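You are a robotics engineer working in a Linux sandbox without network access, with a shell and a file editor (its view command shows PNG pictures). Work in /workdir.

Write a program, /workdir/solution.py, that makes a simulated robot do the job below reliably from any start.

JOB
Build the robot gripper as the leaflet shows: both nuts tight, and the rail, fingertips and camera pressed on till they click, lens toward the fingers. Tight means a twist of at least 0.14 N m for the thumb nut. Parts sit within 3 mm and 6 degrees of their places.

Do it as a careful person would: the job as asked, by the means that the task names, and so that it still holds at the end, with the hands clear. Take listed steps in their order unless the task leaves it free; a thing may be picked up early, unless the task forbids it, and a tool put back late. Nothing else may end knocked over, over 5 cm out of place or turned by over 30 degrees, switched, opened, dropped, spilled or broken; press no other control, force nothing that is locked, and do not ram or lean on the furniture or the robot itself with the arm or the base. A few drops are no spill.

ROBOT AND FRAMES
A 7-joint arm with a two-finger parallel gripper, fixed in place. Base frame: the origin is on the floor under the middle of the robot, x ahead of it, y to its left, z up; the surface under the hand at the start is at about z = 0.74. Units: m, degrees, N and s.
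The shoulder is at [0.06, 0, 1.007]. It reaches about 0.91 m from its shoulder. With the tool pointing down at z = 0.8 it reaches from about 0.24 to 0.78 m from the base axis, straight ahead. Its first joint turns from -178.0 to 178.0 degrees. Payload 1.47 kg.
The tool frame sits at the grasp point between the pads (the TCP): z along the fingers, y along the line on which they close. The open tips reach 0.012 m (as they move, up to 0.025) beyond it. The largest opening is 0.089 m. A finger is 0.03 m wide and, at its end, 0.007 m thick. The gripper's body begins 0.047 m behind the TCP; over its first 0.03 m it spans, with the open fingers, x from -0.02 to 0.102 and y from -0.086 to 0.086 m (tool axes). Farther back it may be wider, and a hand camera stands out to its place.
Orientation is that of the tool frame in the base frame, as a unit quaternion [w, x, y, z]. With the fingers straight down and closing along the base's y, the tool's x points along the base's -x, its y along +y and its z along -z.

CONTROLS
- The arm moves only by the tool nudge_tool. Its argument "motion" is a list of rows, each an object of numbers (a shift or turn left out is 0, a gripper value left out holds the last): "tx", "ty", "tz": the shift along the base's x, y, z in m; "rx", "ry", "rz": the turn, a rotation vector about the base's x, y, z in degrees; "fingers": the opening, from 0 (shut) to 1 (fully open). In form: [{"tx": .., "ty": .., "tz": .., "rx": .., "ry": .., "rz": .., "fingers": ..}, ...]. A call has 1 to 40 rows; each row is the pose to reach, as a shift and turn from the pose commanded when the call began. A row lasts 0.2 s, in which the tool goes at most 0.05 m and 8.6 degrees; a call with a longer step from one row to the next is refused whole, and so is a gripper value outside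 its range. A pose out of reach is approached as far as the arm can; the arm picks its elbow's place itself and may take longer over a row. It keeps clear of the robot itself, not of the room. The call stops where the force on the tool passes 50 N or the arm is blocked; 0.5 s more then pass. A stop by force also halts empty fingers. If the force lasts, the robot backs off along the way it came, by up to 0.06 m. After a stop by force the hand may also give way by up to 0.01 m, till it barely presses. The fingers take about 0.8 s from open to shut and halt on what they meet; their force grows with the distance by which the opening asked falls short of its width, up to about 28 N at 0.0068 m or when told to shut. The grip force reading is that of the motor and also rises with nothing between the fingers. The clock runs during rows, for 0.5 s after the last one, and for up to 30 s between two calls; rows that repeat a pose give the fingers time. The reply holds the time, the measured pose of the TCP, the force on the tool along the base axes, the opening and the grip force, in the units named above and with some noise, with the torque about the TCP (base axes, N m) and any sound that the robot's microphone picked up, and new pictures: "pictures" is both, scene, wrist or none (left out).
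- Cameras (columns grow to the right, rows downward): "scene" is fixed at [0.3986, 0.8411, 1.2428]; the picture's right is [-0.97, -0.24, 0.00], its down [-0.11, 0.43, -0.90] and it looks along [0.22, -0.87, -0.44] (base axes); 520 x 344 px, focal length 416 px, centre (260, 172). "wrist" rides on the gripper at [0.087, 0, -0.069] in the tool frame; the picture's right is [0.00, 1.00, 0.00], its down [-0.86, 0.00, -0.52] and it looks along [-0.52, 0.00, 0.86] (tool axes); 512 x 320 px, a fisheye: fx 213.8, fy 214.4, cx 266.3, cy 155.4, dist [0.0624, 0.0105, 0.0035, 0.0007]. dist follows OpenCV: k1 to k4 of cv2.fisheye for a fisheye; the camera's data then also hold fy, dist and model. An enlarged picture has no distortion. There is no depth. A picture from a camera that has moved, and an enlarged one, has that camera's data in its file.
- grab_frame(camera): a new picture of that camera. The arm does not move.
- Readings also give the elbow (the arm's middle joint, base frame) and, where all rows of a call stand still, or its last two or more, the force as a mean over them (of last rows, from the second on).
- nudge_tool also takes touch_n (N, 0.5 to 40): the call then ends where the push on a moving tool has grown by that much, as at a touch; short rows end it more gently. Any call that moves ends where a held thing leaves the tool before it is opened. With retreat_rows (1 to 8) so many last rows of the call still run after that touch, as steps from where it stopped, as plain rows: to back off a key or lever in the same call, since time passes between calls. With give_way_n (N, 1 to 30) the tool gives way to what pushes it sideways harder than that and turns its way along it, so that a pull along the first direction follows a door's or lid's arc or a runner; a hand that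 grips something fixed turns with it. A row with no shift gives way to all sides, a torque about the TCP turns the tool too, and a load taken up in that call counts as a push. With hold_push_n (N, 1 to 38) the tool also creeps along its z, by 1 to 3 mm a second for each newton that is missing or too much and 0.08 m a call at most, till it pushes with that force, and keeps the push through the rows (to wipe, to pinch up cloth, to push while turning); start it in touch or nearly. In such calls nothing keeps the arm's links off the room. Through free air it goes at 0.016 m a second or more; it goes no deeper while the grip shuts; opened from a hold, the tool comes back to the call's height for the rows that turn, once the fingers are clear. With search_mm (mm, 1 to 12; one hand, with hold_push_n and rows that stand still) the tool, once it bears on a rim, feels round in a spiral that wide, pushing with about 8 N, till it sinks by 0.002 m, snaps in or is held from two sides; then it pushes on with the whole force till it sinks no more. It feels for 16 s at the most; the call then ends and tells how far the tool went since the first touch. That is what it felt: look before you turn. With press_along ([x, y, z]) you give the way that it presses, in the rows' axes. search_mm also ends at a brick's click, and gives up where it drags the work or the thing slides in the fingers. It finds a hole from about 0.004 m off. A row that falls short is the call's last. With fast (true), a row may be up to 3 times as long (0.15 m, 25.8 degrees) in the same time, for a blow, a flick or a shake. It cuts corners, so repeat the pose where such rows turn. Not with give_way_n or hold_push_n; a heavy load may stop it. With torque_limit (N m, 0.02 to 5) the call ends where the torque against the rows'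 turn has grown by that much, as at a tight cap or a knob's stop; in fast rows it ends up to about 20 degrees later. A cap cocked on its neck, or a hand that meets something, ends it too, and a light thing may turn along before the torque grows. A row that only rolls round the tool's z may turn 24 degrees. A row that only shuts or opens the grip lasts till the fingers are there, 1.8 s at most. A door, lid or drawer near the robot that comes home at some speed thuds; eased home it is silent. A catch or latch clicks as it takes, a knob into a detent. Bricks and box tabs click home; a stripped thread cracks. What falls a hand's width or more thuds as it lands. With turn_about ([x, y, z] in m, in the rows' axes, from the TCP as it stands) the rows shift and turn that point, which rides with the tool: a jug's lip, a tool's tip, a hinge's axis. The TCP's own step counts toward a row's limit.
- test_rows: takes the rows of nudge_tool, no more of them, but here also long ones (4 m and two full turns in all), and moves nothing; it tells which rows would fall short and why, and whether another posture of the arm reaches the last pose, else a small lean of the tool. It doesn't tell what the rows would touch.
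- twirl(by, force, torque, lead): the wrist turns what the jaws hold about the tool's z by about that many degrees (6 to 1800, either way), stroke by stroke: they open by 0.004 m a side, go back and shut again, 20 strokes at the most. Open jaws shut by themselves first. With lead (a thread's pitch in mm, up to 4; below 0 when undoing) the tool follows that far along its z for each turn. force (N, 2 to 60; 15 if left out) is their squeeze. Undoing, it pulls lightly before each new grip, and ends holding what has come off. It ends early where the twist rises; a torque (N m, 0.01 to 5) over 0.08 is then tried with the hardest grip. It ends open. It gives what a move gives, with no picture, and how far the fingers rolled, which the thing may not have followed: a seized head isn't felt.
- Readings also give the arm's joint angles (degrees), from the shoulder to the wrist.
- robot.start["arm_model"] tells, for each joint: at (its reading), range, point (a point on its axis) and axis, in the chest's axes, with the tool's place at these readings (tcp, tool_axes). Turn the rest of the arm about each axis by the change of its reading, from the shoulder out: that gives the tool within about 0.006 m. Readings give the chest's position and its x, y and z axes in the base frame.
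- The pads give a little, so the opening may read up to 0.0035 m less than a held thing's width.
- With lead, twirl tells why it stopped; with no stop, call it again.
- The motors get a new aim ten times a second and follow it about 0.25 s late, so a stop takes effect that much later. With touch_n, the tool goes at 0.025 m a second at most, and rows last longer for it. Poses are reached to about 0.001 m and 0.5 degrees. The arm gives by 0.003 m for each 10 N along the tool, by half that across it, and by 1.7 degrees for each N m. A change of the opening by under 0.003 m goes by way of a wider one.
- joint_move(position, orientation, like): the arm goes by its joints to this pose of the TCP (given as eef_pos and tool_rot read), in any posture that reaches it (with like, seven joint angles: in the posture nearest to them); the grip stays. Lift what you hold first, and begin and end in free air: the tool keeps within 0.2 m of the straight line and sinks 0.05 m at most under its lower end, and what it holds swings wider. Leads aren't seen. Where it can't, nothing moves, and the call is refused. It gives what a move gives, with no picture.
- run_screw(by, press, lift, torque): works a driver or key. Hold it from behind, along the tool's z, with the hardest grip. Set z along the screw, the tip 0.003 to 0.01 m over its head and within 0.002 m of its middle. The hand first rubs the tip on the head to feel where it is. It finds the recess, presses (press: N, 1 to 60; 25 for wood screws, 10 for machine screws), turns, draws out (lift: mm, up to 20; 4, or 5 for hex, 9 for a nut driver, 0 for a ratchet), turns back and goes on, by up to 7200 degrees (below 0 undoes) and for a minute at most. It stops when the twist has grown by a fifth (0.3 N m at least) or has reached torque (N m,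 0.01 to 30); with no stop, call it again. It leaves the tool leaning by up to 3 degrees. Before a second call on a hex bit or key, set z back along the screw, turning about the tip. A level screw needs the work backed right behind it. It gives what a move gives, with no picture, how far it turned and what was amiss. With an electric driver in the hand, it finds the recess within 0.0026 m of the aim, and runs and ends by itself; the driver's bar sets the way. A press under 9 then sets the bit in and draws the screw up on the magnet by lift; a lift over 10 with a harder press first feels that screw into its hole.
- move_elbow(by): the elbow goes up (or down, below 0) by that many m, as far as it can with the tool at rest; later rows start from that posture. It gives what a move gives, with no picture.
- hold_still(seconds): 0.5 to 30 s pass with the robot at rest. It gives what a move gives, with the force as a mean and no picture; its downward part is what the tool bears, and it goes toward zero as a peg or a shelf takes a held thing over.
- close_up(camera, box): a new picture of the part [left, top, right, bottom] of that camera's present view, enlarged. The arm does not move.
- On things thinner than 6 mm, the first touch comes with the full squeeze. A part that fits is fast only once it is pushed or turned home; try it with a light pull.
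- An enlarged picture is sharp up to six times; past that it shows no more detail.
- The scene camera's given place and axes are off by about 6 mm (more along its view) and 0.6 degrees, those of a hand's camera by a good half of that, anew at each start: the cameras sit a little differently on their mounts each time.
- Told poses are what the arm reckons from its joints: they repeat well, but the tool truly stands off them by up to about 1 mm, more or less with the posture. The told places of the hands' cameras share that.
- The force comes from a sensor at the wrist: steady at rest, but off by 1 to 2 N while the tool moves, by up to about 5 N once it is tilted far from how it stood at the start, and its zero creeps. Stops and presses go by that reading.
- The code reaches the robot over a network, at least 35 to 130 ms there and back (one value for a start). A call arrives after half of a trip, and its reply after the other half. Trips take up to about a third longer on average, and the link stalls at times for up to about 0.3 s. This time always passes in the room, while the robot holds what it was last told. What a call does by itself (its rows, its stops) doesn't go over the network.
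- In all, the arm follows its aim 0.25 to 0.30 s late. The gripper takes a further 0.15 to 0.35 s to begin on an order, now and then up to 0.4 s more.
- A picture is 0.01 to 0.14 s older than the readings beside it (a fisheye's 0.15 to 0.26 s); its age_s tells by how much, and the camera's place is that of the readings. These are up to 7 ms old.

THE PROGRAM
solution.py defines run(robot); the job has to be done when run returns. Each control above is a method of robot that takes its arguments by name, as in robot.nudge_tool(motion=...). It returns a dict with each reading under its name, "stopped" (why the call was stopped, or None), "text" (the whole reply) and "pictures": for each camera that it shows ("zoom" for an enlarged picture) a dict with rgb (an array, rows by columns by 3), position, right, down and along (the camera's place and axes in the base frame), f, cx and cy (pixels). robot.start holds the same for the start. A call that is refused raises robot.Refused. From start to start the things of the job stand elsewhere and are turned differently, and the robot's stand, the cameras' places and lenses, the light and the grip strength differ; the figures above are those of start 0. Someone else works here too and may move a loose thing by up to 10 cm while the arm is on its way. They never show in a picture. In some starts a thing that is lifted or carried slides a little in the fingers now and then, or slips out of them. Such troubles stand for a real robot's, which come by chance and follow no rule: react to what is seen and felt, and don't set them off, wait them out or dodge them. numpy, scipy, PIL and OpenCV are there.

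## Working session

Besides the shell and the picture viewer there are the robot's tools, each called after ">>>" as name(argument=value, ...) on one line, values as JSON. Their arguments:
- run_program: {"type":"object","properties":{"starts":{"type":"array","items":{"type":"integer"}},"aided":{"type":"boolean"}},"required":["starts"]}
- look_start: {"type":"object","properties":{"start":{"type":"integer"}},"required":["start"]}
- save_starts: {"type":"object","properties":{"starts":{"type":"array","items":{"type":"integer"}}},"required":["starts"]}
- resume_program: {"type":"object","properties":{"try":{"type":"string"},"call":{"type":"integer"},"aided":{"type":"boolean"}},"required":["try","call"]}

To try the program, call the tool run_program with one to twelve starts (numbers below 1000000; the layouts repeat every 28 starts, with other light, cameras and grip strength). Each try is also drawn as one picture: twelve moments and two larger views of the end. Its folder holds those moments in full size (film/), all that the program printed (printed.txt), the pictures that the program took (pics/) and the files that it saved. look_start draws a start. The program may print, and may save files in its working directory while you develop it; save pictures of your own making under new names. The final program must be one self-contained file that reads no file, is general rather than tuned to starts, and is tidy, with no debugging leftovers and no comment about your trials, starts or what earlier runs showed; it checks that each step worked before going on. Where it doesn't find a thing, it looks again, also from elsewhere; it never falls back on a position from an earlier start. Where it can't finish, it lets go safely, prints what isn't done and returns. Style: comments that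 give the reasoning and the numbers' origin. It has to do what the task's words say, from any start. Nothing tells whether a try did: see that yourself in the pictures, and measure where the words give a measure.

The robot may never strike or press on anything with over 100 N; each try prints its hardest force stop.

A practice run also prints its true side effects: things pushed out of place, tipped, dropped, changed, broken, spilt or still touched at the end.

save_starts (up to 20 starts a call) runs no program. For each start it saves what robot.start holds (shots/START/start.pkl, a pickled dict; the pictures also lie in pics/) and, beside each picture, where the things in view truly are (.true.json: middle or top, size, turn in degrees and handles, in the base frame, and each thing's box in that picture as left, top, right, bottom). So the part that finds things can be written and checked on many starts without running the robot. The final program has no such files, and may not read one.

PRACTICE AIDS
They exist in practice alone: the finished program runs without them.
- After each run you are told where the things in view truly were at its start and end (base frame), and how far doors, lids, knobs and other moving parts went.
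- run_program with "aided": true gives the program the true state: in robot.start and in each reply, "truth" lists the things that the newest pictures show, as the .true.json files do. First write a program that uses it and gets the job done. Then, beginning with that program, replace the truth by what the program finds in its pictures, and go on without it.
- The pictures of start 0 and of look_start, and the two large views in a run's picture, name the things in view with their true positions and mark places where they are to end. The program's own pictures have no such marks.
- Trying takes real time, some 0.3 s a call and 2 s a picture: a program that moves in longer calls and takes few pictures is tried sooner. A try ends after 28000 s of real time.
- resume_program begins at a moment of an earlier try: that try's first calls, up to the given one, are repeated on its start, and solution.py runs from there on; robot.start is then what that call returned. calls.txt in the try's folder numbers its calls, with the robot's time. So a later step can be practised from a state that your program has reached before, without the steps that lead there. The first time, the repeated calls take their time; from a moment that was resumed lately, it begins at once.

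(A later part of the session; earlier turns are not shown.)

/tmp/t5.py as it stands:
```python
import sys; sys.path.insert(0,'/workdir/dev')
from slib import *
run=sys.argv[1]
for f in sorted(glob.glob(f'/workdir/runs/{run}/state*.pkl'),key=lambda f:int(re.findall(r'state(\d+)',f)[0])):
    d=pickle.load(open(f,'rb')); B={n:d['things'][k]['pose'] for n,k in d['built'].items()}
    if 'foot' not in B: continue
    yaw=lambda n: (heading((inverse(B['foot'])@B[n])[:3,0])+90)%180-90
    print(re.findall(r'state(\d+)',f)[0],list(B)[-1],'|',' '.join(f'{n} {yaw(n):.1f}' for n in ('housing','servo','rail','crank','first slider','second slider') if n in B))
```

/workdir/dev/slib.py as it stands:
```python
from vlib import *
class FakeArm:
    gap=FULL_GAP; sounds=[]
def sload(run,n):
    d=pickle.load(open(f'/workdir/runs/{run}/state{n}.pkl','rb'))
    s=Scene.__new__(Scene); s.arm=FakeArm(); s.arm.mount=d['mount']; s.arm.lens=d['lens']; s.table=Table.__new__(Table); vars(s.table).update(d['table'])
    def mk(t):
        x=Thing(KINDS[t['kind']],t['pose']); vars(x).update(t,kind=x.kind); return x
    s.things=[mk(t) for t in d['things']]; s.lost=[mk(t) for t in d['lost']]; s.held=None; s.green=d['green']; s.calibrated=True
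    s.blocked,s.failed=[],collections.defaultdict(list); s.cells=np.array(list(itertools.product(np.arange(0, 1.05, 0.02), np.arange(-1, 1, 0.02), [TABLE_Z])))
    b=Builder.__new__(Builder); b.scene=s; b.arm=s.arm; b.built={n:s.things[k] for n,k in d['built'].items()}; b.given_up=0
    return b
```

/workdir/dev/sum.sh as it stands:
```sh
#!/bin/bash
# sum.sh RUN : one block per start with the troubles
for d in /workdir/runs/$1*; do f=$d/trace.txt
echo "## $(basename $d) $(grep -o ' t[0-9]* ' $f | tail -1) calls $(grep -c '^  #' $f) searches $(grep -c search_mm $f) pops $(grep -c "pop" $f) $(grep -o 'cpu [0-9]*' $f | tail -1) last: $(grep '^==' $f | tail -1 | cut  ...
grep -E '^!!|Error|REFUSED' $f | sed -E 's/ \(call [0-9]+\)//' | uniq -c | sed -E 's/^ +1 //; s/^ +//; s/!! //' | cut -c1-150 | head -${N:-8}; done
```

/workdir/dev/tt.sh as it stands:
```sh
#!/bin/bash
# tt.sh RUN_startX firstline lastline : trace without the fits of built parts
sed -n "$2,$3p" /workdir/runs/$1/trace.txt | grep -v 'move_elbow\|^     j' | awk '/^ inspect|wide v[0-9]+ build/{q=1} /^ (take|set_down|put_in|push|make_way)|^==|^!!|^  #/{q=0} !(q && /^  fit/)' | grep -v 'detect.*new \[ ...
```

>>> run_program(starts=[140,141,142,144,145,146,147,150,151,152,153,154])

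```text
start 140: the program ran to its end; ended at 1017 s after 295 calls; force stops 0; side effects: none; picture: runs/027_start140/film.png
truly, at the start (base frame, m): mounting foot middle [0.646, 0.016, 0.755], turned 0.0 degrees; palm housing middle [0.336, 0.1, 0.758], turned 27.0 degrees; servo motor middle [0.467, 0.319, 0.767], turned -43.0 degrees; servo crank middle [0.861, 0.309, 0.75], turned 68.0 degrees; finger slider middle [0.506, -0.119, 0.754], turned -147.0 degrees; drive link middle [0.405, -0.04, 0.744], turned -173.0 degrees; gripper finger middle [0.463, -0.214, 0.75], turned 6.0 degrees; finger slider middle [0.595, -0.236, 0.754], turned -161.0 degrees; drive link middle [0.646, -0.155, 0.744], turned 18.0 degrees; gripper finger middle [0.552, -0.368, 0.75], turned 140.0 degrees; camera post middle [0.733, -0.236, 0.791], turned -95.0 degrees; thumb nut middle [0.567, -0.083, 0.747], turned -2.0 degrees; thumb nut middle [0.452, 0.045, 0.747], turned -164.0 degrees; slide rail middle [0.665, 0.202, 0.748], turned -51.0 degrees; rubber fingertip middle [0.627, -0.37, 0.756], turned 49.0 degrees; rubber fingertip middle [0.719, -0.384, 0.756], turned -53.0 degrees
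truly, at the end (base frame, m): mounting foot middle [0.646, 0.017, 0.755], turned 0.0 degrees; palm housing middle [0.646, 0.032, 0.774], turned 0.0 degrees; servo motor middle [0.646, 0.017, 0.789], turned 0.0 degrees; servo crank middle [0.647, 0.017, 0.813], turned -179.0 degrees; finger slider middle [0.708, 0.016, 0.816], turned -1.0 degrees; drive link middle [0.669, 0.029, 0.816], turned 167.0 degrees; gripper finger middle [0.711, 0.016, 0.854], turned -1.0 degrees; finger slider middle [0.585, 0.017, 0.816], turned -180.0 degrees; drive link middle [0.624, 0.004, 0.816], turned -13.0 degrees; gripper finger middle [0.582, 0.017, 0.854], turned -180.0 degrees; camera post middle [0.646, 0.069, 0.809], turned 0.0 degrees; thumb nut middle [0.708, 0.017, 0.769], turned -11.0 degrees; thumb nut middle [0.584, 0.016, 0.769], turned 165.0 degrees; slide rail middle [0.646, 0.017, 0.8], turned 0.0 degrees; rubber fingertip middle [0.702, 0.016, 0.894], turned -1.0 degrees; rubber fingertip middle [0.591, 0.017, 0.894], turned 0.0 degrees
At the second nut: the nut left the fingers.
The gripper is built.

start 141: the program ran to its end; ended at 902 s after 297 calls; force stops 0; side effects: none; picture: runs/027_start141/film.png
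truly, at the start (base frame, m): mounting foot middle [0.438, 0.243, 0.755], turned -174.0 degrees; palm housing middle [0.498, 0.46, 0.758], turned 9.0 degrees; servo motor middle [0.671, 0.255, 0.767], turned 150.0 degrees; servo crank middle [0.641, 0.369, 0.75], turned 143.0 degrees; finger slider middle [0.583, 0.29, 0.754], turned -148.0 degrees; drive link middle [0.519, 0.091, 0.744], turned -48.0 degrees; gripper finger middle [0.638, 0.11, 0.75], turned -146.0 degrees; finger slider middle [0.541, -0.096, 0.754], turned -59.0 degrees; drive link middle [0.738, 0.229, 0.744], turned 14.0 degrees; gripper finger middle [0.607, -0.003, 0.75], turned 62.0 degrees; camera post middle [0.742, -0.06, 0.791], turned -90.0 degrees; thumb nut middle [0.587, 0.559, 0.747], turned 172.0 degrees; thumb nut middle [0.568, 0.194, 0.747], turned -135.0 degrees; slide rail middle [0.736, 0.389, 0.748], turned -97.0 degrees; rubber fingertip middle [0.369, 0.0, 0.756], turned -137.0 degrees; rubber fingertip middle [0.857, -0.06, 0.756], turned -70.0 degrees
truly, at the end (base frame, m): mounting foot middle [0.438, 0.242, 0.755], turned -175.0 degrees; palm housing middle [0.437, 0.258, 0.774], turned 5.0 degrees; servo motor middle [0.438, 0.243, 0.789], turned -175.0 degrees; servo crank middle [0.438, 0.243, 0.813], turned -175.0 degrees; finger slider middle [0.378, 0.237, 0.816], turned -175.0 degrees; drive link middle [0.459, 0.257, 0.816], turned -7.0 degrees; gripper finger middle [0.502, 0.248, 0.854], turned 4.0 degrees; finger slider middle [0.498, 0.248, 0.816], turned 4.0 degrees; drive link middle [0.417, 0.228, 0.816], turned -7.0 degrees; gripper finger middle [0.375, 0.237, 0.854], turned -175.0 degrees; camera post middle [0.434, 0.295, 0.809], turned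 5.0 degrees; thumb nut middle [0.376, 0.237, 0.769], turned 140.0 degrees; thumb nut middle [0.499, 0.248, 0.769], turned -145.0 degrees; slide rail middle [0.438, 0.243, 0.8], turned -175.0 degrees; rubber fingertip middle [0.493, 0.247, 0.894], turned -178.0 degrees; rubber fingertip middle [0.384, 0.238, 0.894], turned 5.0 degrees
The gripper is built.

start 142: the program ran to its end; ended at 1094 s after 404 calls; force stops 0; side effects: none; picture: runs/027_start142/film.png
truly, at the start (base frame, m): mounting foot middle [0.606, 0.104, 0.755], turned -92.0 degrees; palm housing middle [0.551, 0.345, 0.758], turned -86.0 degrees; servo motor middle [0.708, 0.244, 0.767], turned -69.0 degrees; servo crank middle [0.628, 0.454, 0.75], turned 82.0 degrees; finger slider middle [0.58, -0.079, 0.754], turned 102.0 degrees; drive link middle [0.723, 0.175, 0.744], turned 177.0 degrees; gripper finger middle [0.466, 0.143, 0.75], turned 2.0 degrees; finger slider middle [0.635, -0.203, 0.754], turned -93.0 degrees; drive link middle [0.581, -0.254, 0.744], turned 77.0 degrees; gripper finger middle [0.462, -0.125, 0.75], turned -86.0 degrees; camera post middle [0.738, -0.121, 0.791], turned -91.0 degrees; thumb nut middle [0.491, 0.225, 0.747], turned 154.0 degrees; thumb nut middle [0.65, 0.228, 0.747], turned -169.0 degrees; slide rail middle [0.792, 0.343, 0.748], turned -173.0 degrees; rubber fingertip middle [0.463, -0.185, 0.756], turned 175.0 degrees; rubber fingertip middle [0.735, -0.215, 0.756], turned -23.0 degrees
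truly, at the end (base frame, m): mounting foot middle [0.606, 0.104, 0.755], turned -92.0 degrees; palm housing middle [0.622, 0.103, 0.774], turned -92.0 degrees; servo motor middle [0.607, 0.104, 0.789], turned -92.0 degrees; servo crank middle [0.608, 0.104, 0.813], turned 88.0 degrees; finger slider middle [0.604, 0.043, 0.816], turned -92.0 degrees; drive link middle [0.595, 0.127, 0.816], turned -105.0 degrees; gripper finger middle [0.605, 0.039, 0.854], turned -92.0 degrees; finger slider middle [0.609, 0.165, 0.816], turned 87.0 degrees; drive link middle [0.619, 0.081, 0.816], turned -105.0 degrees; gripper finger middle [0.61, 0.168, 0.854], turned 87.0 degrees; camera post middle [0.659, 0.102, 0.809], turned -92.0 degrees; thumb nut middle [0.604, 0.042, 0.769], turned 108.0 degrees; thumb nut middle [0.608, 0.165, 0.769], turned 166.0 degrees; slide rail middle [0.607, 0.104, 0.8], turned -92.0 degrees; rubber fingertip middle [0.605, 0.048, 0.894], turned -94.0 degrees; rubber fingertip middle [0.609, 0.159, 0.894], turned 86.0 degrees
At the second fingertip: the fingertip slid too far in the fingers to be pressed home.
At the second fingertip: the fingertip is not where it was.
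At the second fingertip: the fingertip left the fingers.
At the camera: the camera left the fingers.
The gripper is built.

start 144: the program ran to its end; ended at 1211 s after 447 calls; force stops 0; side effects: none; picture: runs/027_start144/film.png
truly, at the start (base frame, m): mounting foot middle [0.672, 0.034, 0.755], turned -92.0 degrees; palm housing middle [0.595, 0.399, 0.758], turned -23.0 degrees; servo motor middle [0.851, 0.379, 0.767], turned 141.0 degrees; servo crank middle [0.486, 0.279, 0.75], turned -153.0 degrees; finger slider middle [0.565, 0.057, 0.754], turned -33.0 degrees; drive link middle [0.538, -0.071, 0.744], turned 157.0 degrees; gripper finger middle [0.687, -0.245, 0.75], turned -5.0 degrees; finger slider middle [0.628, -0.331, 0.754], turned 72.0 degrees; drive link middle [0.52, 0.127, 0.744], turned -26.0 degrees; gripper finger middle [0.453, -0.185, 0.75], turned -154.0 degrees; camera post middle [0.812, -0.198, 0.791], turned -91.0 degrees; thumb nut middle [0.583, 0.214, 0.747], turned 27.0 degrees; thumb nut middle [0.805, 0.051, 0.747], turned -8.0 degrees; slide rail middle [0.718, 0.201, 0.748], turned 162.0 degrees; rubber fingertip middle [0.504, -0.315, 0.756], turned -170.0 degrees; rubber fingertip middle [0.621, -0.259, 0.756], turned 122.0 degrees
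truly, at the end (base frame, m): mounting foot middle [0.672, 0.034, 0.755], turned -92.0 degrees; palm housing middle [0.688, 0.034, 0.774], turned -91.0 degrees; servo motor middle [0.673, 0.034, 0.789], turned 89.0 degrees; servo crank middle [0.673, 0.034, 0.813], turned 89.0 degrees; finger slider middle [0.672, -0.027, 0.816], turned -91.0 degrees; drive link middle [0.686, 0.011, 0.816], turned -104.0 degrees; gripper finger middle [0.674, 0.098, 0.854], turned 88.0 degrees; finger slider middle [0.674, 0.095, 0.816], turned 88.0 degrees; drive link middle [0.66, 0.057, 0.816], turned 77.0 degrees; gripper finger middle [0.672, -0.03, 0.854], turned -91.0 degrees; camera post middle [0.725, 0.033, 0.809], turned -91.0 degrees; thumb nut middle [0.674, 0.096, 0.769], turned -85.0 degrees; thumb nut middle [0.67, -0.028, 0.769], turned -47.0 degrees; slide rail middle [0.672, 0.034, 0.8], turned -91.0 degrees; rubber fingertip middle [0.672, -0.021, 0.894], turned -93.0 degrees; rubber fingertip middle [0.674, 0.089, 0.894], turned 88.0 degrees
At the first nut: the nut does not come tight.
At the second nut: the nut is held off the axis that it is to turn about.
At the rail: the rail is not where it was.
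At the rail: the fingers did not close on the rail.
At the rail: the rail is not where it was.
At the rail: the rail is not where it was.
The gripper is built.

start 145: the program ran to its end; ended at 832 s after 280 calls; force stops 0; side effects: none; picture: runs/027_start145/film.png
truly, at the start (base frame, m): mounting foot middle [0.397, 0.084, 0.755], turned -47.0 degrees; palm housing middle [0.47, 0.294, 0.758], turned -161.0 degrees; servo motor middle [0.672, 0.375, 0.767], turned -62.0 degrees; servo crank middle [0.582, 0.44, 0.75], turned 11.0 degrees; finger slider middle [0.57, 0.128, 0.754], turned -73.0 degrees; drive link middle [0.373, -0.104, 0.744], turned 82.0 degrees; gripper finger middle [0.695, -0.005, 0.75], turned -112.0 degrees; finger slider middle [0.563, -0.388, 0.754], turned -15.0 degrees; drive link middle [0.55, -0.083, 0.744], turned -126.0 degrees; gripper finger middle [0.462, -0.338, 0.75], turned -121.0 degrees; camera post middle [0.691, -0.264, 0.791], turned -104.0 degrees; thumb nut middle [0.589, -0.009, 0.747], turned 95.0 degrees; thumb nut middle [0.569, -0.164, 0.747], turned -11.0 degrees; slide rail middle [0.714, 0.156, 0.748], turned -90.0 degrees; rubber fingertip middle [0.681, -0.346, 0.756], turned 111.0 degrees; rubber fingertip middle [0.521, -0.163, 0.756], turned -65.0 degrees
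truly, at the end (base frame, m): mounting foot middle [0.397, 0.084, 0.755], turned -47.0 degrees; palm housing middle [0.408, 0.095, 0.774], turned -47.0 degrees; servo motor middle [0.397, 0.084, 0.789], turned -47.0 degrees; servo crank middle [0.397, 0.085, 0.813], turned -46.0 degrees; finger slider middle [0.356, 0.129, 0.816], turned 134.0 degrees; drive link middle [0.373, 0.092, 0.816], turned 120.0 degrees; gripper finger middle [0.441, 0.037, 0.854], turned -47.0 degrees; finger slider middle [0.439, 0.04, 0.816], turned -47.0 degrees; drive link middle [0.422, 0.077, 0.816], turned 121.0 degrees; gripper finger middle [0.353, 0.131, 0.854], turned 134.0 degrees; camera post middle [0.435, 0.12, 0.809], turned -46.0 degrees; thumb nut middle [0.355, 0.129, 0.769], turned 10.0 degrees; slide rail middle [0.397, 0.084, 0.8], turned 133.0 degrees; rubber fingertip middle [0.359, 0.125, 0.894], turned 133.0 degrees; rubber fingertip middle [0.435, 0.044, 0.894], turned -47.0 degrees; wrist camera middle [0.439, 0.124, 0.859], turned -47.0 degrees
The gripper is built.

start 146: the program ran to its end; ended at 1095 s after 392 calls; force stops 0; side effects: none; picture: runs/027_start146/film.png
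truly, at the start (base frame, m): mounting foot middle [0.371, 0.365, 0.755], turned 6.0 degrees; palm housing middle [0.241, 0.52, 0.758], turned -173.0 degrees; servo motor middle [0.276, 0.805, 0.767], turned 30.0 degrees; servo crank middle [0.324, 0.621, 0.75], turned 49.0 degrees; finger slider middle [0.474, 0.588, 0.754], turned 19.0 degrees; drive link middle [0.555, 0.457, 0.744], turned 147.0 degrees; gripper finger middle [0.631, 0.365, 0.75], turned -158.0 degrees; finger slider middle [0.538, 0.223, 0.754], turned 61.0 degrees; drive link middle [0.485, 0.524, 0.744], turned 43.0 degrees; gripper finger middle [0.718, 0.074, 0.75], turned -49.0 degrees; camera post middle [0.744, 0.407, 0.791], turned -49.0 degrees; thumb nut middle [0.298, 0.7, 0.747], turned -6.0 degrees; thumb nut middle [0.55, 0.396, 0.747], turned -22.0 degrees; slide rail middle [0.423, 0.729, 0.748], turned -38.0 degrees; rubber fingertip middle [0.597, 0.304, 0.756], turned -55.0 degrees; rubber fingertip middle [0.5, 0.452, 0.756], turned -23.0 degrees
truly, at the end (base frame, m): mounting foot middle [0.371, 0.364, 0.755], turned 6.0 degrees; palm housing middle [0.369, 0.38, 0.774], turned 6.0 degrees; servo motor middle [0.371, 0.364, 0.789], turned 5.0 degrees; servo crank middle [0.37, 0.364, 0.813], turned 5.0 degrees; finger slider middle [0.31, 0.359, 0.816], turned -175.0 degrees; drive link middle [0.349, 0.35, 0.816], turned 172.0 degrees; gripper finger middle [0.306, 0.359, 0.854], turned -175.0 degrees; finger slider middle [0.431, 0.371, 0.816], turned 6.0 degrees; drive link middle [0.392, 0.38, 0.816], turned -6.0 degrees; gripper finger middle [0.434, 0.371, 0.854], turned 6.0 degrees; camera post middle [0.365, 0.416, 0.809], turned 6.0 degrees; thumb nut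 middle [0.309, 0.358, 0.769], turned -50.0 degrees; slide rail middle [0.371, 0.364, 0.8], turned -175.0 degrees; rubber fingertip middle [0.426, 0.37, 0.894], turned 5.0 degrees; rubber fingertip middle [0.315, 0.36, 0.894], turned 3.0 degrees; wrist camera middle [0.365, 0.422, 0.859], turned 5.0 degrees
The gripper is built.

start 147: the program ran to its end; ended at 903 s after 310 calls; force stops 0; side effects: none; picture: runs/027_start147/film.png
truly, at the start (base frame, m): mounting foot middle [0.584, -0.05, 0.755], turned -84.0 degrees; palm housing middle [0.539, 0.146, 0.758], turned 1.0 degrees; servo motor middle [0.739, 0.257, 0.767], turned 142.0 degrees; servo crank middle [0.621, 0.299, 0.75], turned 108.0 degrees; finger slider middle [0.582, -0.197, 0.754], turned -171.0 degrees; drive link middle [0.39, -0.347, 0.744], turned 52.0 degrees; gripper finger middle [0.571, -0.393, 0.75], turned -72.0 degrees; finger slider middle [0.56, -0.318, 0.754], turned 60.0 degrees; drive link middle [0.815, -0.395, 0.744], turned -170.0 degrees; gripper finger middle [0.421, -0.212, 0.75], turned -46.0 degrees; camera post middle [0.721, -0.296, 0.791], turned -95.0 degrees; thumb nut middle [0.561, 0.068, 0.747], turned -1.0 degrees; thumb nut middle [0.448, 0.319, 0.747], turned -78.0 degrees; slide rail middle [0.717, 0.094, 0.748], turned -101.0 degrees; rubber fingertip middle [0.381, -0.287, 0.756], turned 1.0 degrees; rubber fingertip middle [0.462, -0.439, 0.756], turned -133.0 degrees
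truly, at the end (base frame, m): mounting foot middle [0.584, -0.05, 0.755], turned -84.0 degrees; palm housing middle [0.599, -0.048, 0.774], turned -84.0 degrees; servo motor middle [0.584, -0.05, 0.789], turned 96.0 degrees; servo crank middle [0.583, -0.049, 0.813], turned 96.0 degrees; finger slider middle [0.578, 0.011, 0.816], turned 95.0 degrees; drive link middle [0.599, -0.071, 0.816], turned 84.0 degrees; gripper finger middle [0.591, -0.114, 0.854], turned -84.0 degrees; finger slider middle [0.59, -0.111, 0.816], turned -84.0 degrees; drive link middle [0.568, -0.028, 0.816], turned -97.0 degrees; gripper finger middle [0.577, 0.014, 0.854], turned 95.0 degrees; camera post middle [0.636, -0.044, 0.809], turned -84.0 degrees; thumb nut middle [0.578, 0.012, 0.769], turned -28.0 degrees; thumb nut middle [0.59, -0.112, 0.769], turned -132.0 degrees; slide rail middle [0.583, -0.05, 0.8], turned 96.0 degrees; rubber fingertip middle [0.578, 0.005, 0.894], turned 96.0 degrees; rubber fingertip middle [0.59, -0.105, 0.894], turned -85.0 degrees
At the housing: the work is not where it was.
At the first nut: the nut left the fingers.
The gripper is built.

start 150: the program ran to its end; ended at 979 s after 359 calls; force stops 0; side effects: none; picture: runs/027_start150/film.png
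truly, at the start (base frame, m): mounting foot middle [0.626, 0.134, 0.755], turned 87.0 degrees; palm housing middle [0.514, 0.302, 0.758], turned 8.0 degrees; servo motor middle [0.744, 0.094, 0.767], turned -4.0 degrees; servo crank middle [0.567, 0.446, 0.75], turned -130.0 degrees; finger slider middle [0.551, -0.233, 0.754], turned -19.0 degrees; drive link middle [0.434, -0.061, 0.744], turned -156.0 degrees; gripper finger middle [0.473, -0.171, 0.75], turned -17.0 degrees; finger slider middle [0.757, -0.002, 0.754], turned 50.0 degrees; drive link middle [0.506, -0.075, 0.744], turned 126.0 degrees; gripper finger middle [0.601, -0.054, 0.75], turned -91.0 degrees; camera post middle [0.713, -0.284, 0.791], turned -96.0 degrees; thumb nut middle [0.417, 0.211, 0.747], turned -92.0 degrees; thumb nut middle [0.39, 0.107, 0.747], turned -48.0 degrees; slide rail middle [0.751, 0.249, 0.748], turned -89.0 degrees; rubber fingertip middle [0.593, -0.289, 0.756], turned 31.0 degrees; rubber fingertip middle [0.793, -0.24, 0.756], turned 30.0 degrees
truly, at the end (base frame, m): mounting foot middle [0.626, 0.134, 0.755], turned 87.0 degrees; palm housing middle [0.642, 0.134, 0.774], turned -93.0 degrees; servo motor middle [0.627, 0.135, 0.789], turned 86.0 degrees; servo crank middle [0.627, 0.135, 0.813], turned -94.0 degrees; finger slider middle [0.622, 0.074, 0.816], turned -95.0 degrees; drive link middle [0.639, 0.111, 0.816], turned -107.0 degrees; gripper finger middle [0.622, 0.071, 0.854], turned -95.0 degrees; finger slider middle [0.631, 0.195, 0.816], turned 85.0 degrees; drive link middle [0.616, 0.158, 0.816], turned -107.0 degrees; gripper finger middle [0.632, 0.199, 0.854], turned 85.0 degrees; camera post middle [0.679, 0.132, 0.809],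 turned -93.0 degrees; thumb nut middle [0.63, 0.196, 0.769], turned 9.0 degrees; slide rail middle [0.627, 0.135, 0.8], turned -94.0 degrees; rubber fingertip middle [0.623, 0.08, 0.894], turned 85.0 degrees; rubber fingertip middle [0.631, 0.19, 0.894], turned 84.0 degrees; wrist camera middle [0.685, 0.132, 0.859], turned -93.0 degrees
At the second nut: the nut left the fingers.
At the second nut: the nut lies otherwise than it seemed.
At the second nut: the nut is held off the axis that it is to turn about.
At the camera: the camera left the fingers.
The gripper is built.

start 151: the program ran to its end; ended at 916 s after 332 calls; force stops 0; side effects: none; picture: runs/027_start151/film.png
truly, at the start (base frame, m): mounting foot middle [0.533, 0.001, 0.755], turned -20.0 degrees; palm housing middle [0.489, 0.385, 0.758], turned -35.0 degrees; servo motor middle [0.537, 0.149, 0.767], turned 61.0 degrees; servo crank middle [0.636, 0.433, 0.75], turned 90.0 degrees; finger slider middle [0.695, 0.055, 0.754], turned -117.0 degrees; drive link middle [0.834, -0.316, 0.744], turned 130.0 degrees; gripper finger middle [0.591, -0.142, 0.75], turned -40.0 degrees; finger slider middle [0.645, -0.263, 0.754], turned 167.0 degrees; drive link middle [0.693, -0.061, 0.744], turned 27.0 degrees; gripper finger middle [0.62, -0.384, 0.75], turned 136.0 degrees; camera post middle [0.751, -0.292, 0.791], turned -91.0 degrees; thumb nut middle [0.834, 0.273, 0.747], turned -133.0 degrees; thumb nut middle [0.563, 0.267, 0.747], turned 104.0 degrees; slide rail middle [0.691, 0.198, 0.748], turned -90.0 degrees; rubber fingertip middle [0.448, -0.173, 0.756], turned -85.0 degrees; rubber fingertip middle [0.678, -0.175, 0.756], turned -138.0 degrees
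truly, at the end (base frame, m): mounting foot middle [0.532, 0.001, 0.755], turned -21.0 degrees; palm housing middle [0.538, 0.015, 0.774], turned -21.0 degrees; servo motor middle [0.532, 0.001, 0.789], turned -21.0 degrees; servo crank middle [0.533, 0.001, 0.813], turned 161.0 degrees; finger slider middle [0.588, -0.021, 0.816], turned -22.0 degrees; drive link middle [0.507, -0.004, 0.816], turned 147.0 degrees; gripper finger middle [0.591, -0.022, 0.854], turned -22.0 degrees; finger slider middle [0.476, 0.022, 0.816], turned 159.0 degrees; drive link middle [0.557, 0.005, 0.816], turned -34.0 degrees; gripper finger middle [0.473, 0.023, 0.854], turned 159.0 degrees; camera post middle [0.551, 0.05, 0.809], turned -21.0 degrees; thumb nut middle [0.474, 0.023, 0.769], turned 168.0 degrees; slide rail middle [0.532, 0.0, 0.8], turned 159.0 degrees; rubber fingertip middle [0.482, 0.02, 0.894], turned -22.0 degrees; rubber fingertip middle [0.583, -0.019, 0.894], turned 157.0 degrees; wrist camera middle [0.553, 0.055, 0.859], turned -20.0 degrees
At the second finger: the fingers stopped short of the finger.
At the second finger: the finger is not where it was.
The gripper is built.

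start 152: the program ran to its end; ended at 926 s after 321 calls; force stops 0; side effects: none; picture: runs/027_start152/film.png
truly, at the start (base frame, m): mounting foot middle [0.657, -0.004, 0.755], turned -4.0 degrees; palm housing middle [0.577, 0.264, 0.758], turned -81.0 degrees; servo motor middle [0.461, -0.011, 0.767], turned 72.0 degrees; servo crank middle [0.67, 0.377, 0.75], turned 78.0 degrees; finger slider middle [0.426, -0.163, 0.754], turned 66.0 degrees; drive link middle [0.374, -0.284, 0.744], turned -2.0 degrees; gripper finger middle [0.674, -0.347, 0.75], turned 91.0 degrees; finger slider middle [0.522, -0.113, 0.754], turned -22.0 degrees; drive link middle [0.67, 0.139, 0.744], turned -141.0 degrees; gripper finger middle [0.601, -0.145, 0.75], turned 177.0 degrees; camera post middle [0.742, -0.26, 0.791], turned -90.0 degrees; thumb nut middle [0.6, 0.41, 0.747], turned 151.0 degrees; thumb nut middle [0.495, 0.233, 0.747], turned -30.0 degrees; slide rail middle [0.747, 0.277, 0.748], turned -28.0 degrees; rubber fingertip middle [0.553, -0.292, 0.756], turned -56.0 degrees; rubber fingertip middle [0.509, -0.267, 0.756], turned 32.0 degrees
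truly, at the end (base frame, m): mounting foot middle [0.657, -0.005, 0.755], turned -4.0 degrees; palm housing middle [0.658, 0.011, 0.774], turned -4.0 degrees; servo motor middle [0.658, -0.005, 0.789], turned -4.0 degrees; servo crank middle [0.658, -0.004, 0.813], turned 175.0 degrees; finger slider middle [0.597, 0.0, 0.816], turned 175.0 degrees; drive link middle [0.634, -0.016, 0.816], turned -17.0 degrees; gripper finger middle [0.594, 0.0, 0.854], turned 175.0 degrees; finger slider middle [0.718, -0.01, 0.816], turned -5.0 degrees; drive link middle [0.681, 0.006, 0.816], turned 162.0 degrees; gripper finger middle [0.721, -0.01, 0.854], turned -5.0 degrees; camera post middle [0.662, 0.048, 0.809], turned -4.0 degrees; thumb nut middle [0.595, 0.0, 0.769], turned 96.0 degrees; thumb nut middle [0.719, -0.009, 0.769], turned -79.0 degrees; slide rail middle [0.658, -0.005, 0.8], turned -5.0 degrees; rubber fingertip middle [0.712, -0.009, 0.894], turned -5.0 degrees; rubber fingertip middle [0.603, 0.0, 0.894], turned -5.0 degrees
At the housing: the fingers stopped short of the housing.
At the housing: the housing is not where it was.
At the first finger: as the finger is held, the hand has no room at its seat.
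While setting a part down: the finger left the fingers.
The gripper is built.

start 153: the program ran to its end; ended at 916 s after 333 calls; force stops 0; side effects: none; picture: runs/027_start153/film.png
truly, at the start (base frame, m): mounting foot middle [0.572, 0.06, 0.755], turned 89.0 degrees; palm housing middle [0.408, 0.059, 0.758], turned 57.0 degrees; servo motor middle [0.694, 0.069, 0.767], turned -171.0 degrees; servo crank middle [0.535, 0.244, 0.75], turned -130.0 degrees; finger slider middle [0.614, -0.421, 0.754], turned 158.0 degrees; drive link middle [0.727, -0.369, 0.744], turned -57.0 degrees; gripper finger middle [0.485, -0.259, 0.75], turned 34.0 degrees; finger slider middle [0.579, -0.192, 0.754], turned 91.0 degrees; drive link middle [0.44, -0.145, 0.744], turned 13.0 degrees; gripper finger middle [0.631, -0.325, 0.75], turned -2.0 degrees; camera post middle [0.717, -0.278, 0.791], turned -90.0 degrees; thumb nut middle [0.74, 0.024, 0.747], turned -110.0 degrees; thumb nut middle [0.472, 0.268, 0.747], turned -120.0 degrees; slide rail middle [0.634, 0.259, 0.748], turned -85.0 degrees; rubber fingertip middle [0.809, -0.275, 0.756], turned -29.0 degrees; rubber fingertip middle [0.639, -0.117, 0.756], turned 172.0 degrees
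truly, at the end (base frame, m): mounting foot middle [0.572, 0.06, 0.755], turned 89.0 degrees; palm housing middle [0.588, 0.06, 0.774], turned -91.0 degrees; servo motor middle [0.573, 0.06, 0.789], turned -90.0 degrees; servo crank middle [0.573, 0.06, 0.813], turned -88.0 degrees; finger slider middle [0.574, 0.0, 0.816], turned -88.0 degrees; drive link middle [0.56, 0.082, 0.816], turned -102.0 degrees; gripper finger middle [0.573, 0.125, 0.854], turned 91.0 degrees; finger slider middle [0.572, 0.121, 0.816], turned 91.0 degrees; drive link middle [0.587, 0.038, 0.816], turned 79.0 degrees; gripper finger middle [0.574, -0.004, 0.854], turned -88.0 degrees; camera post middle [0.625, 0.059, 0.809], turned -91.0 degrees; thumb nut middle [0.574, 0.122, 0.769], turned -118.0 degrees; slide rail middle [0.573, 0.06, 0.8], turned -89.0 degrees; rubber fingertip middle [0.573, 0.116, 0.894], turned 91.0 degrees; rubber fingertip middle [0.574, 0.005, 0.894], turned -89.0 degrees; wrist camera middle [0.631, 0.059, 0.859], turned -91.0 degrees
At the second nut: as the nut is held, the hand has no room at its seat.
The gripper is built.

start 154: the program ran to its end; ended at 847 s after 306 calls; force stops 0; side effects: none; picture: runs/027_start154/film.png
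truly, at the start (base frame, m): mounting foot middle [0.514, 0.034, 0.755], turned -180.0 degrees; palm housing middle [0.655, 0.452, 0.758], turned 23.0 degrees; servo motor middle [0.726, 0.338, 0.767], turned 80.0 degrees; servo crank middle [0.506, 0.187, 0.75], turned 163.0 degrees; finger slider middle [0.646, 0.132, 0.754], turned 180.0 degrees; drive link middle [0.47, -0.228, 0.744], turned 171.0 degrees; gripper finger middle [0.505, -0.128, 0.75], turned -103.0 degrees; finger slider middle [0.704, -0.001, 0.754], turned 126.0 degrees; drive link middle [0.627, -0.055, 0.744], turned -85.0 degrees; gripper finger middle [0.773, -0.011, 0.75], turned 166.0 degrees; camera post middle [0.714, -0.273, 0.791], turned -98.0 degrees; thumb nut middle [0.821, 0.369, 0.747], turned -14.0 degrees; thumb nut middle [0.492, 0.276, 0.747], turned -163.0 degrees; slide rail middle [0.726, 0.152, 0.748], turned -81.0 degrees; rubber fingertip middle [0.642, -0.128, 0.756], turned -16.0 degrees; rubber fingertip middle [0.639, -0.252, 0.756], turned -117.0 degrees
truly, at the end (base frame, m): mounting foot middle [0.514, 0.034, 0.755], turned 180.0 degrees; palm housing middle [0.514, 0.049, 0.774], turned 0.0 degrees; servo motor middle [0.515, 0.034, 0.789], turned 180.0 degrees; servo crank middle [0.515, 0.034, 0.813], turned -180.0 degrees; finger slider middle [0.455, 0.034, 0.816], turned 180.0 degrees; drive link middle [0.537, 0.047, 0.816], turned 167.0 degrees; gripper finger middle [0.579, 0.034, 0.854], turned 0.0 degrees; finger slider middle [0.576, 0.034, 0.816], turned 0.0 degrees; drive link middle [0.493, 0.021, 0.816], turned -12.0 degrees; gripper finger middle [0.452, 0.034, 0.854], turned 180.0 degrees; camera post middle [0.515, 0.086, 0.809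], turned 0.0 degrees; thumb nut middle [0.452, 0.034, 0.769], turned -102.0 degrees; thumb nut middle [0.576, 0.034, 0.769], turned 137.0 degrees; slide rail middle [0.514, 0.034, 0.8], turned 179.0 degrees; rubber fingertip middle [0.57, 0.034, 0.894], turned -1.0 degrees; rubber fingertip middle [0.461, 0.034, 0.894], turned -1.0 degrees
At the second fingertip: the fingers did not close on the fingertip.
At the second fingertip: the fingertip is not where it was.
The gripper is built.
```

```bash
cd /workdir; dev/sum.sh 027 2>&1 | cut -c1-200 | head -70; grep -c "'pop'\|heard pop" runs/027_*/trace.txt | tr '\n' ' '; grep -n "thud\|crack" runs/027_*/trace.txt | cut -c1-60 | head -20
```

```text
## 027_start140  t1018  calls 204 searches 4 pops 0 cpu 52 last: camera  try 0 (call 279) cpu 52
At the second nut: the nut left the fingers.
The gripper is built.
## 027_start141  t902  calls 210 searches 3 pops 1 cpu 49 last: camera  try 0 (call 281) cpu 49
The gripper is built.
## 027_start142  t1094  calls 275 searches 2 pops 0 cpu 134 last: camera  try 1 (call 385) cpu 134
At the second fingertip: the fingertip slid too far in the fingers to be pressed home.
At the second fingertip: the fingertip is not where it was.
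At the second fingertip: the fingertip left the fingers.
At the camera: the camera left the fingers.
The gripper is built.
## 027_start144  t1210  calls 310 searches 3 pops 0 cpu 136 last: camera  try 0 (call 431) cpu 136
At the first nut: the nut does not come tight.
At the second nut: the nut is held off the axis that it is to turn about.
At the rail: the rail is not where it was.
At the rail: the fingers did not close on the rail.
2 At the rail: the rail is not where it was.
The gripper is built.
## 027_start145  t832  calls 197 searches 3 pops 0 cpu 47 last: camera  try 0 (call 264) cpu 47
The gripper is built.
## 027_start146  t1095  calls 278 searches 3 pops 0 cpu 110 last: camera  try 0 (call 373) cpu 110
The gripper is built.
## 027_start147  t903  calls 217 searches 4 pops 0 cpu 70 last: camera  try 0 (call 294) cpu 70
At the housing: the work is not where it was.
At the first nut: the nut left the fingers.
The gripper is built.
## 027_start150  t979  calls 250 searches 4 pops 1 cpu 79 last: camera  try 1 (call 343) cpu 79
At the second nut: the nut left the fingers.
At the second nut: the nut lies otherwise than it seemed.
At the second nut: the nut is held off the axis that it is to turn about.
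At the camera: the camera left the fingers.
The gripper is built.
## 027_start151  t916  calls 233 searches 4 pops 0 cpu 65 last: camera  try 0 (call 316) cpu 65
At the second finger: the fingers stopped short of the finger.
At the second finger: the finger is not where it was.
The gripper is built.
## 027_start152  t926  calls 218 searches 3 pops 0 cpu 70 last: camera  try 0 (call 305) cpu 70
At the housing: the fingers stopped short of the housing.
At the housing: the housing is not where it was.
At the first finger: as the finger is held, the hand has no room at its seat.
While setting a part down: the finger left the fingers.
The gripper is built.
## 027_start153  t916  calls 237 searches 5 pops 0 cpu 53 last: camera  try 0 (call 317) cpu 53
At the second nut: as the nut is held, the hand has no room at its seat.
The gripper is built.
## 027_start154  t847  calls 213 searches 2 pops 0 cpu 55 last: camera  try 0 (call 289) cpu 55
At the second fingertip: the fingers did not close on the fingertip.
At the second fingertip: the fingertip is not where it was.
The gripper is built.
runs/027_start140/trace.txt:0 runs/027_start141/trace.txt:0 runs/027_start142/trace.txt:0 runs/027_start144/trace.txt:0 runs/027_start145/trace.txt:0 runs/027_start146/trace.txt:0 runs/027_start147/trace.txt:0 runs/027_start150/trace.txt:1 runs/027_start151/trace.txt:0 runs/027_start152/trace.txt:0 runs/027_start153/trace.txt:0 runs/027_start154/trace.txt:0 runs/027_start142/trace.txt:950:  #350 t962 15r d[274.3  39.
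```

```bash
cd /workdir && grep -n '^==\|^!!' runs/027_start144/trace.txt | head -32; for s in 150 153; do python /tmp/t5.py 027_start$s | cut -c1-150 | grep -i "rail " | awk 'NR==1||NR==2||NR==3||NR==4||NR==5||NR==7||NR==10'; done
```

```text
11:== housing  try 0 (call 18) cpu 5
35:== first nut  try 0 (call 31) cpu 12
61:!! At the first nut: the nut does not come tight. (call 45)
75:== first nut  try 1 (call 58) cpu 22
89:== first nut  try 2 (call 68) cpu 26
127:== second nut  try 0 (call 88) cpu 30
148:== second nut  try 1 (call 108) cpu 40
162:== second nut  try 2 (call 118) cpu 46
174:!! At the second nut: the nut is held off the axis that it is to turn about. (call 124)
190:== second nut  try 3 (call 133) cpu 50
228:== servo  try 0 (call 153) cpu 52
243:== servo  try 1 (call 164) cpu 53
274:== rail  try 0 (call 183) cpu 56
278:!! At the rail: the rail is not where it was. (call 185)
293:== rail  try 1 (call 198) cpu 68
301:!! At the rail: the fingers did not close on the rail. (call 204)
308:== rail  try 2 (call 206) cpu 69
312:!! At the rail: the rail is not where it was. (call 208)
326:== rail  try 3 (call 220) cpu 80
330:!! At the rail: the rail is not where it was. (call 222)
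344:== rail  try 4 (call 234) cpu 107
369:== crank  try 0 (call 248) cpu 109
393:== first slider  try 0 (call 261) cpu 110
418:== second slider  try 0 (call 274) cpu 112
442:== first link  try 0 (call 287) cpu 114
468:== second link  try 0 (call 300) cpu 115
494:== first finger  try 0 (call 313) cpu 117
513:== first finger  try 1 (call 325) cpu 119
560:== second finger  try 0 (call 340) cpu 122
575:== second finger  try 1 (call 351) cpu 123
679:== first fingertip  try 0 (call 376) cpu 126
726:== second fingertip  try 0 (call 391) cpu 130
146 rail | housing 0.0 servo -0.3 rail -0.3
161 crank | housing 0.0 servo -0.4 rail -0.3 crank -0.3
182 first slider | housing 0.0 servo -0.2 rail -1.0 crank 0.1 first slider -1.3
195 second slider | housing 0.0 servo -0.2 rail -1.0 crank 0.1 first slider -1.3 second slider -1.0
208 first link | housing 0.2 servo -0.9 rail -1.1 crank -0.6 first slider -1.2 second slider -0.9
233 second link | housing 0.2 servo -0.9 rail -1.1 crank -2.1 first slider -1.2 second slider -1.1
270 second finger | housing 0.2 servo -0.9 rail -1.1 crank -2.1 first slider -1.3 second slider -2.0
120 rail | housing 0.0 servo 0.1 rail 0.0
133 crank | housing 0.0 servo -0.1 rail 0.0 crank -0.1
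146 first slider | housing 0.0 servo -0.1 rail -0.1 crank -0.1 first slider -0.2
161 second slider | housing 0.0 servo -0.1 rail -0.2 crank -0.1 first slider -0.2 second slider 0.4
174 first link | housing 0.6 servo 0.1 rail 1.3 crank 0.6 first slider 3.2 second slider 1.4
198 second link | housing 0.4 servo 0.4 rail 2.0 crank 1.3 first slider 3.5 second slider 2.9
237 first finger | housing -0.1 servo -0.2 rail 2.6 crank 0.7 first slider 2.6 second slider 2.4
```

```bash
cd /workdir && W=190 dev/tt.sh 027_start144 35 76 | cut -c1-190; echo ......; W=190 dev/tt.sh 027_start144 274 346 | cut -c1-170 | grep -v "f1.00"
```

```text
== first nut try 0 (call 31) cpu 12
 take nut cost0.1 w22 lean0 tcp[0 0 27.67]
 #32 t61 7r d[-89.1 180.6 -15.5] f0.35 -> went[-89.3 181.4 -16.2] z822.3 F[0 0.2 -0.1] gap30.4
 wide v14 nut: share 0.87 n71 d[0.3 0.6 -0] r[0 0 -0]
 #34 t65 14r d[0.3 0.5 -54.9] touch_n=4 -> went[0.4 -0.3 -54.3] z768.0 F[0 0.2 0] gap30.4
 #35 t66 1r d[0 0 0] f0.00 -> went[0 0.1 0.1] z768.1 F[0.3 0 0] gap21.6
 put_in first nut 
 #36 t69 11r d[87 -242.2 59.3] -> went[87.3 -242.2 57.8] z825.9 F[0.2 0.3 -0.3] gap21.6
 wide v15 build: share 0.95 n195 d[0 -0.9 -2] r[0 0 0.1]
 wide v15 nut: share 0.95 n75 d[-0.1 0 -0.6] r[-0.2 0.5 0.2]
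 #38 t70 2r d[1.6 0.1 -17.8] -> went[1.2 0.5 -17.4] z808.5 F[0.4 -0.2 -0.5] gap21.6
 wide v16 build: share 0.93 n154 d[-0.1 -0.8 -2.3] r[0 0 -0]
 wide v16 nut: share 0.93 n74 d[1.1 0 -1] r[-0.2 0.8 0.2]
 #40 t71 1r d[0.1 0.1 -4] -> went[0.2 -0.1 -3.7] z804.8 F[0.3 0.2 -0.3] gap21.6
 #41 t73 11r d[0 0 -13.3] touch_n=4 -> went[-1 -0.1 -8.8] z796.0 F[-1.5 -0.5 -3.3] gap21.2 STOP row 8: touch
 #42 t94 twirl by=1800 force=20 torque=0.2 lead=1.25 -> went[3 3.2 2.7] z798.7 F[0.2 0 0.1] gap0.0 STOP the grip shut on nothing {'fingers rolled': 180.0, 'strokes': 2}
 wide v17 build: share 0.99 n137 d[0.1 -1.3 -1.1] r[0 0 0.1]
 wide v17 nut: share 0.25 n2 d[-0.3 0 -4.3] r[0 0 0]
 #44 t96 1r d[0 0 0] f0.34 -> went[0 0 0] z798.7 F[0.4 0.2 0.1] gap30.8
 #45 t97 3r d[0.3 0.1 35] -> went[-0.1 0.2 34.9] z833.6 F[0.1 0.4 -0.1] gap30.8
!! At the first nut: the nut does not come tight. (call 45)
 #46 t99 7r d[-64.7 24.4 144.3] f1.00 -> went[-65.1 24.2 143.6] z977.2 F[-0.6 0.3 0] gap88.8
 detect(1 scans): new ['nut r0.65 z763 up[0 0 -1]']; missing []
 #48 t102 7r d[135.7 -24.1 -99.1] f1.00 -> went[136.3 -23.7 -99] z878.2 F[-0.5 0.3 -0.2] gap88.8
 #50 t105 12r d[-33.6 -34 0.4] f1.00 -> went[-34 -34.1 0.3] z878.5 F[0.1 0.3 -0.2] gap88.8
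 #52 t110 21r d[2.4 70 0.1] f1.00 -> went[2.4 69.7 0.2] z878.7 F[0.2 0.4 0] gap88.8
 #54 t117 32r d[-36.1 -33.8 0.1] f1.00 -> went[-35.5 -33.2 0.6] z879.3 F[0.2 0.2 -0.2] gap88.8
 examine nut reach 0.04 v19-22: share 0.86 at [712.45 -22.75 762.63] up [0 0 -1] flat
 inspect all
 #57 t130 23r d[-34.5 57 -15.4] f1.00 -> went[-34.8 56.4 -15.9] z863.5 F[0 0.4 -0.3] gap88.8
 wide v23 build: share 0.88 n582 d[-0.1 -1.4 -1.2] r[0 0 -0]
== first nut try 1 (call 58) cpu 22
 take nut cost4.4 w22 lean10 tcp[9.8 0 29.56]
......
== rail try 0 (call 183) cpu 56
 take rail cost0.5 w47 lean0 tcp[0 0 24.73]
 #184 t689 7r d[44.6 167.1 -33.8] f0.63 -> went[44.2 166.7 -33.9] z819.5 F[0.1 -0.1 -0.7] gap56.0
 wide v56 rail: share 0.58 n214 d[-0.3 0.4 -0] r[0 0 -0.4]
!! At the rail: the rail is not where it was. (call 185)
 detect(1 scans): new ['rail r0.69 z748 up[0 0 1]']; missing []
 examine rail reach 0.04 v58-61: share 0.84 at [717.67 200.92 747.75] up [0 0 1] flat
 inspect all
 wide v62 build: share 0.91 n734 d[0.2 -0.6 -1.3] r[0 0 0.1]
== rail try 1 (call 198) cpu 68
 take rail cost-0.5 w47 lean0 tcp[0 0 24.73]
 #199 t725 7r d[74.5 165.9 -67.7] f0.63 -> went[74.8 165.7 -67.2] z820.1 F[-0.2 0.1 -0.9] gap56.0
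 wide v63 rail: share 0.69 n253 d[1 0.2 -0] r[0 0 -0]
 #201 t729 14r d[1 -0.1 -55.1] touch_n=4 -> went[1 0 -56] z764.1 F[0.1 -0.2 -0.6] gap56.0
 #202 t731 1r d[0 0 0] f0.00 -> went[0.2 -0.1 0.3] z764.4 F[0 0 -0.4] gap0.0
 #203 t732 1r d[0 0 0] f0.63 -> went[0 0.1 0.1] z764.5 F[0.1 -0.1 -0.7] gap56.0
 #204 t734 3r d[0 -0.1 35] -> went[-0.5 -0.6 35.1] z799.6 F[0.1 0 -1.1] gap56.0
!! At the rail: the fingers did not close on the rail. (call 204)
 inspect all
 wide v64 build: share 0.92 n740 d[0.3 -0.3 -1] r[0 0 -0.1]
== rail try 2 (call 206) cpu 69
 take rail cost-1.5 w47 lean0 tcp[0 0 24.73]
 #207 t739 7r d[76 166 -67.7] f0.63 -> went[77.1 166.4 -67.3] z820.3 F[0.2 0 -0.5] gap56.0
 wide v65 rail: share 0.06 n22 d[-0.3 0.4 0] r[0 0 0.1]
!! At the rail: the rail is not where it was. (call 208)
 detect(1 scans): new ['rail r0.72 z748 up[0 0 -1]']; missing []
 examine rail reach 0.04 v67-70: share 0.83 at [730.66 260.83 747.75] up [0 0 1] flat
 inspect all
 wide v71 build: share 0.93 n751 d[-0.1 -0.2 -1.3] r[0 0 0.1]
== rail try 3 (call 220) cpu 80
 take rail cost-0.6 w47 lean5 tcp[-1.87 0 26.07]
 #221 t774 9r d[81.5 228.5 -66.8] f0.63 -> went[81.7 229.3 -67.3] z820.9 F[-0.2 -0.1 -1] gap56.0
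 wide v72 rail: share 0.54 n199 d[-0.8 0.2 -0] r[0 0 -0.1]
!! At the rail: the rail is not where it was. (call 222)
 detect(1 scans): new ['rail r0.72 z748 up[0 0 1]']; missing []
 examine rail reach 0.04 v74-77: share 0.76 at [730.58 260.83 747.75] up [0 0 1] flat
 inspect all
 wide v78 build: share 0.92 n740 d[0 -0.6 -1.3] r[0 0 -0]
== rail try 4 (call 234) cpu 107
 take rail cost-0.6 w47 lean5 tcp[-1.87 0 26.07]
 #235 t826 9r d[81.3 228.4 -66.6] f0.63 -> went[81.7 228.4 -67] z820.4 F[-0.4 -0.1 -0.9] gap56.0
```

```bash
cd /workdir && n=$(grep -n '^== first link' runs/027_start153/trace.txt | head -1 | cut -d: -f1); W=190 dev/tt.sh 027_start153 $n $((n+27)) | cut -c1-190
```

```text
== first link try 0 (call 161) cpu 28
 take link cost1.2 w13 lean0 tcp[6 0 -19.14]
 #162 t580 16r d[-136.2 -276.7 -53.5] f0.25 -> went[-136.3 -276.9 -53.4] z821.5 F[-0.1 0.1 0] gap22.4
 wide v53 link: share 0.98 n124 d[-0.4 -0.4 -0] r[0 0 0.5]
 #164 t584 14r d[-0.3 -0.4 -54.9] touch_n=4 -> went[-0.8 0.1 -54.8] z766.7 F[-0.2 -0.2 0] gap22.4
 #165 t585 1r d[0 0 0] f0.00 -> went[0.1 0.1 0] z766.7 F[-0.1 -0.2 0.1] gap12.8
 put_in first link 
 #166 t588 14r d[151.2 177.4 110.2] -> went[152.3 177.6 110.1] z876.8 F[0 -0.3 -0.1] gap12.8
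 wide v54 build: share 0.71 n378 d[0.2 0.2 0.7] r[0 0 -1.4]
 wide v54 link: share 1.00 n73 d[-1.2 0.1 1.2] r[0 -0.6 0.1]
 #168 t590 2r d[0.1 0.6 -17.8] -> went[-1.3 0.1 -18.3] z858.5 F[0 -0.3 -0.3] gap12.8
 wide v55 build: share 0.88 n404 d[0.1 -0.6 0.7] r[0 0 -0.1]
```

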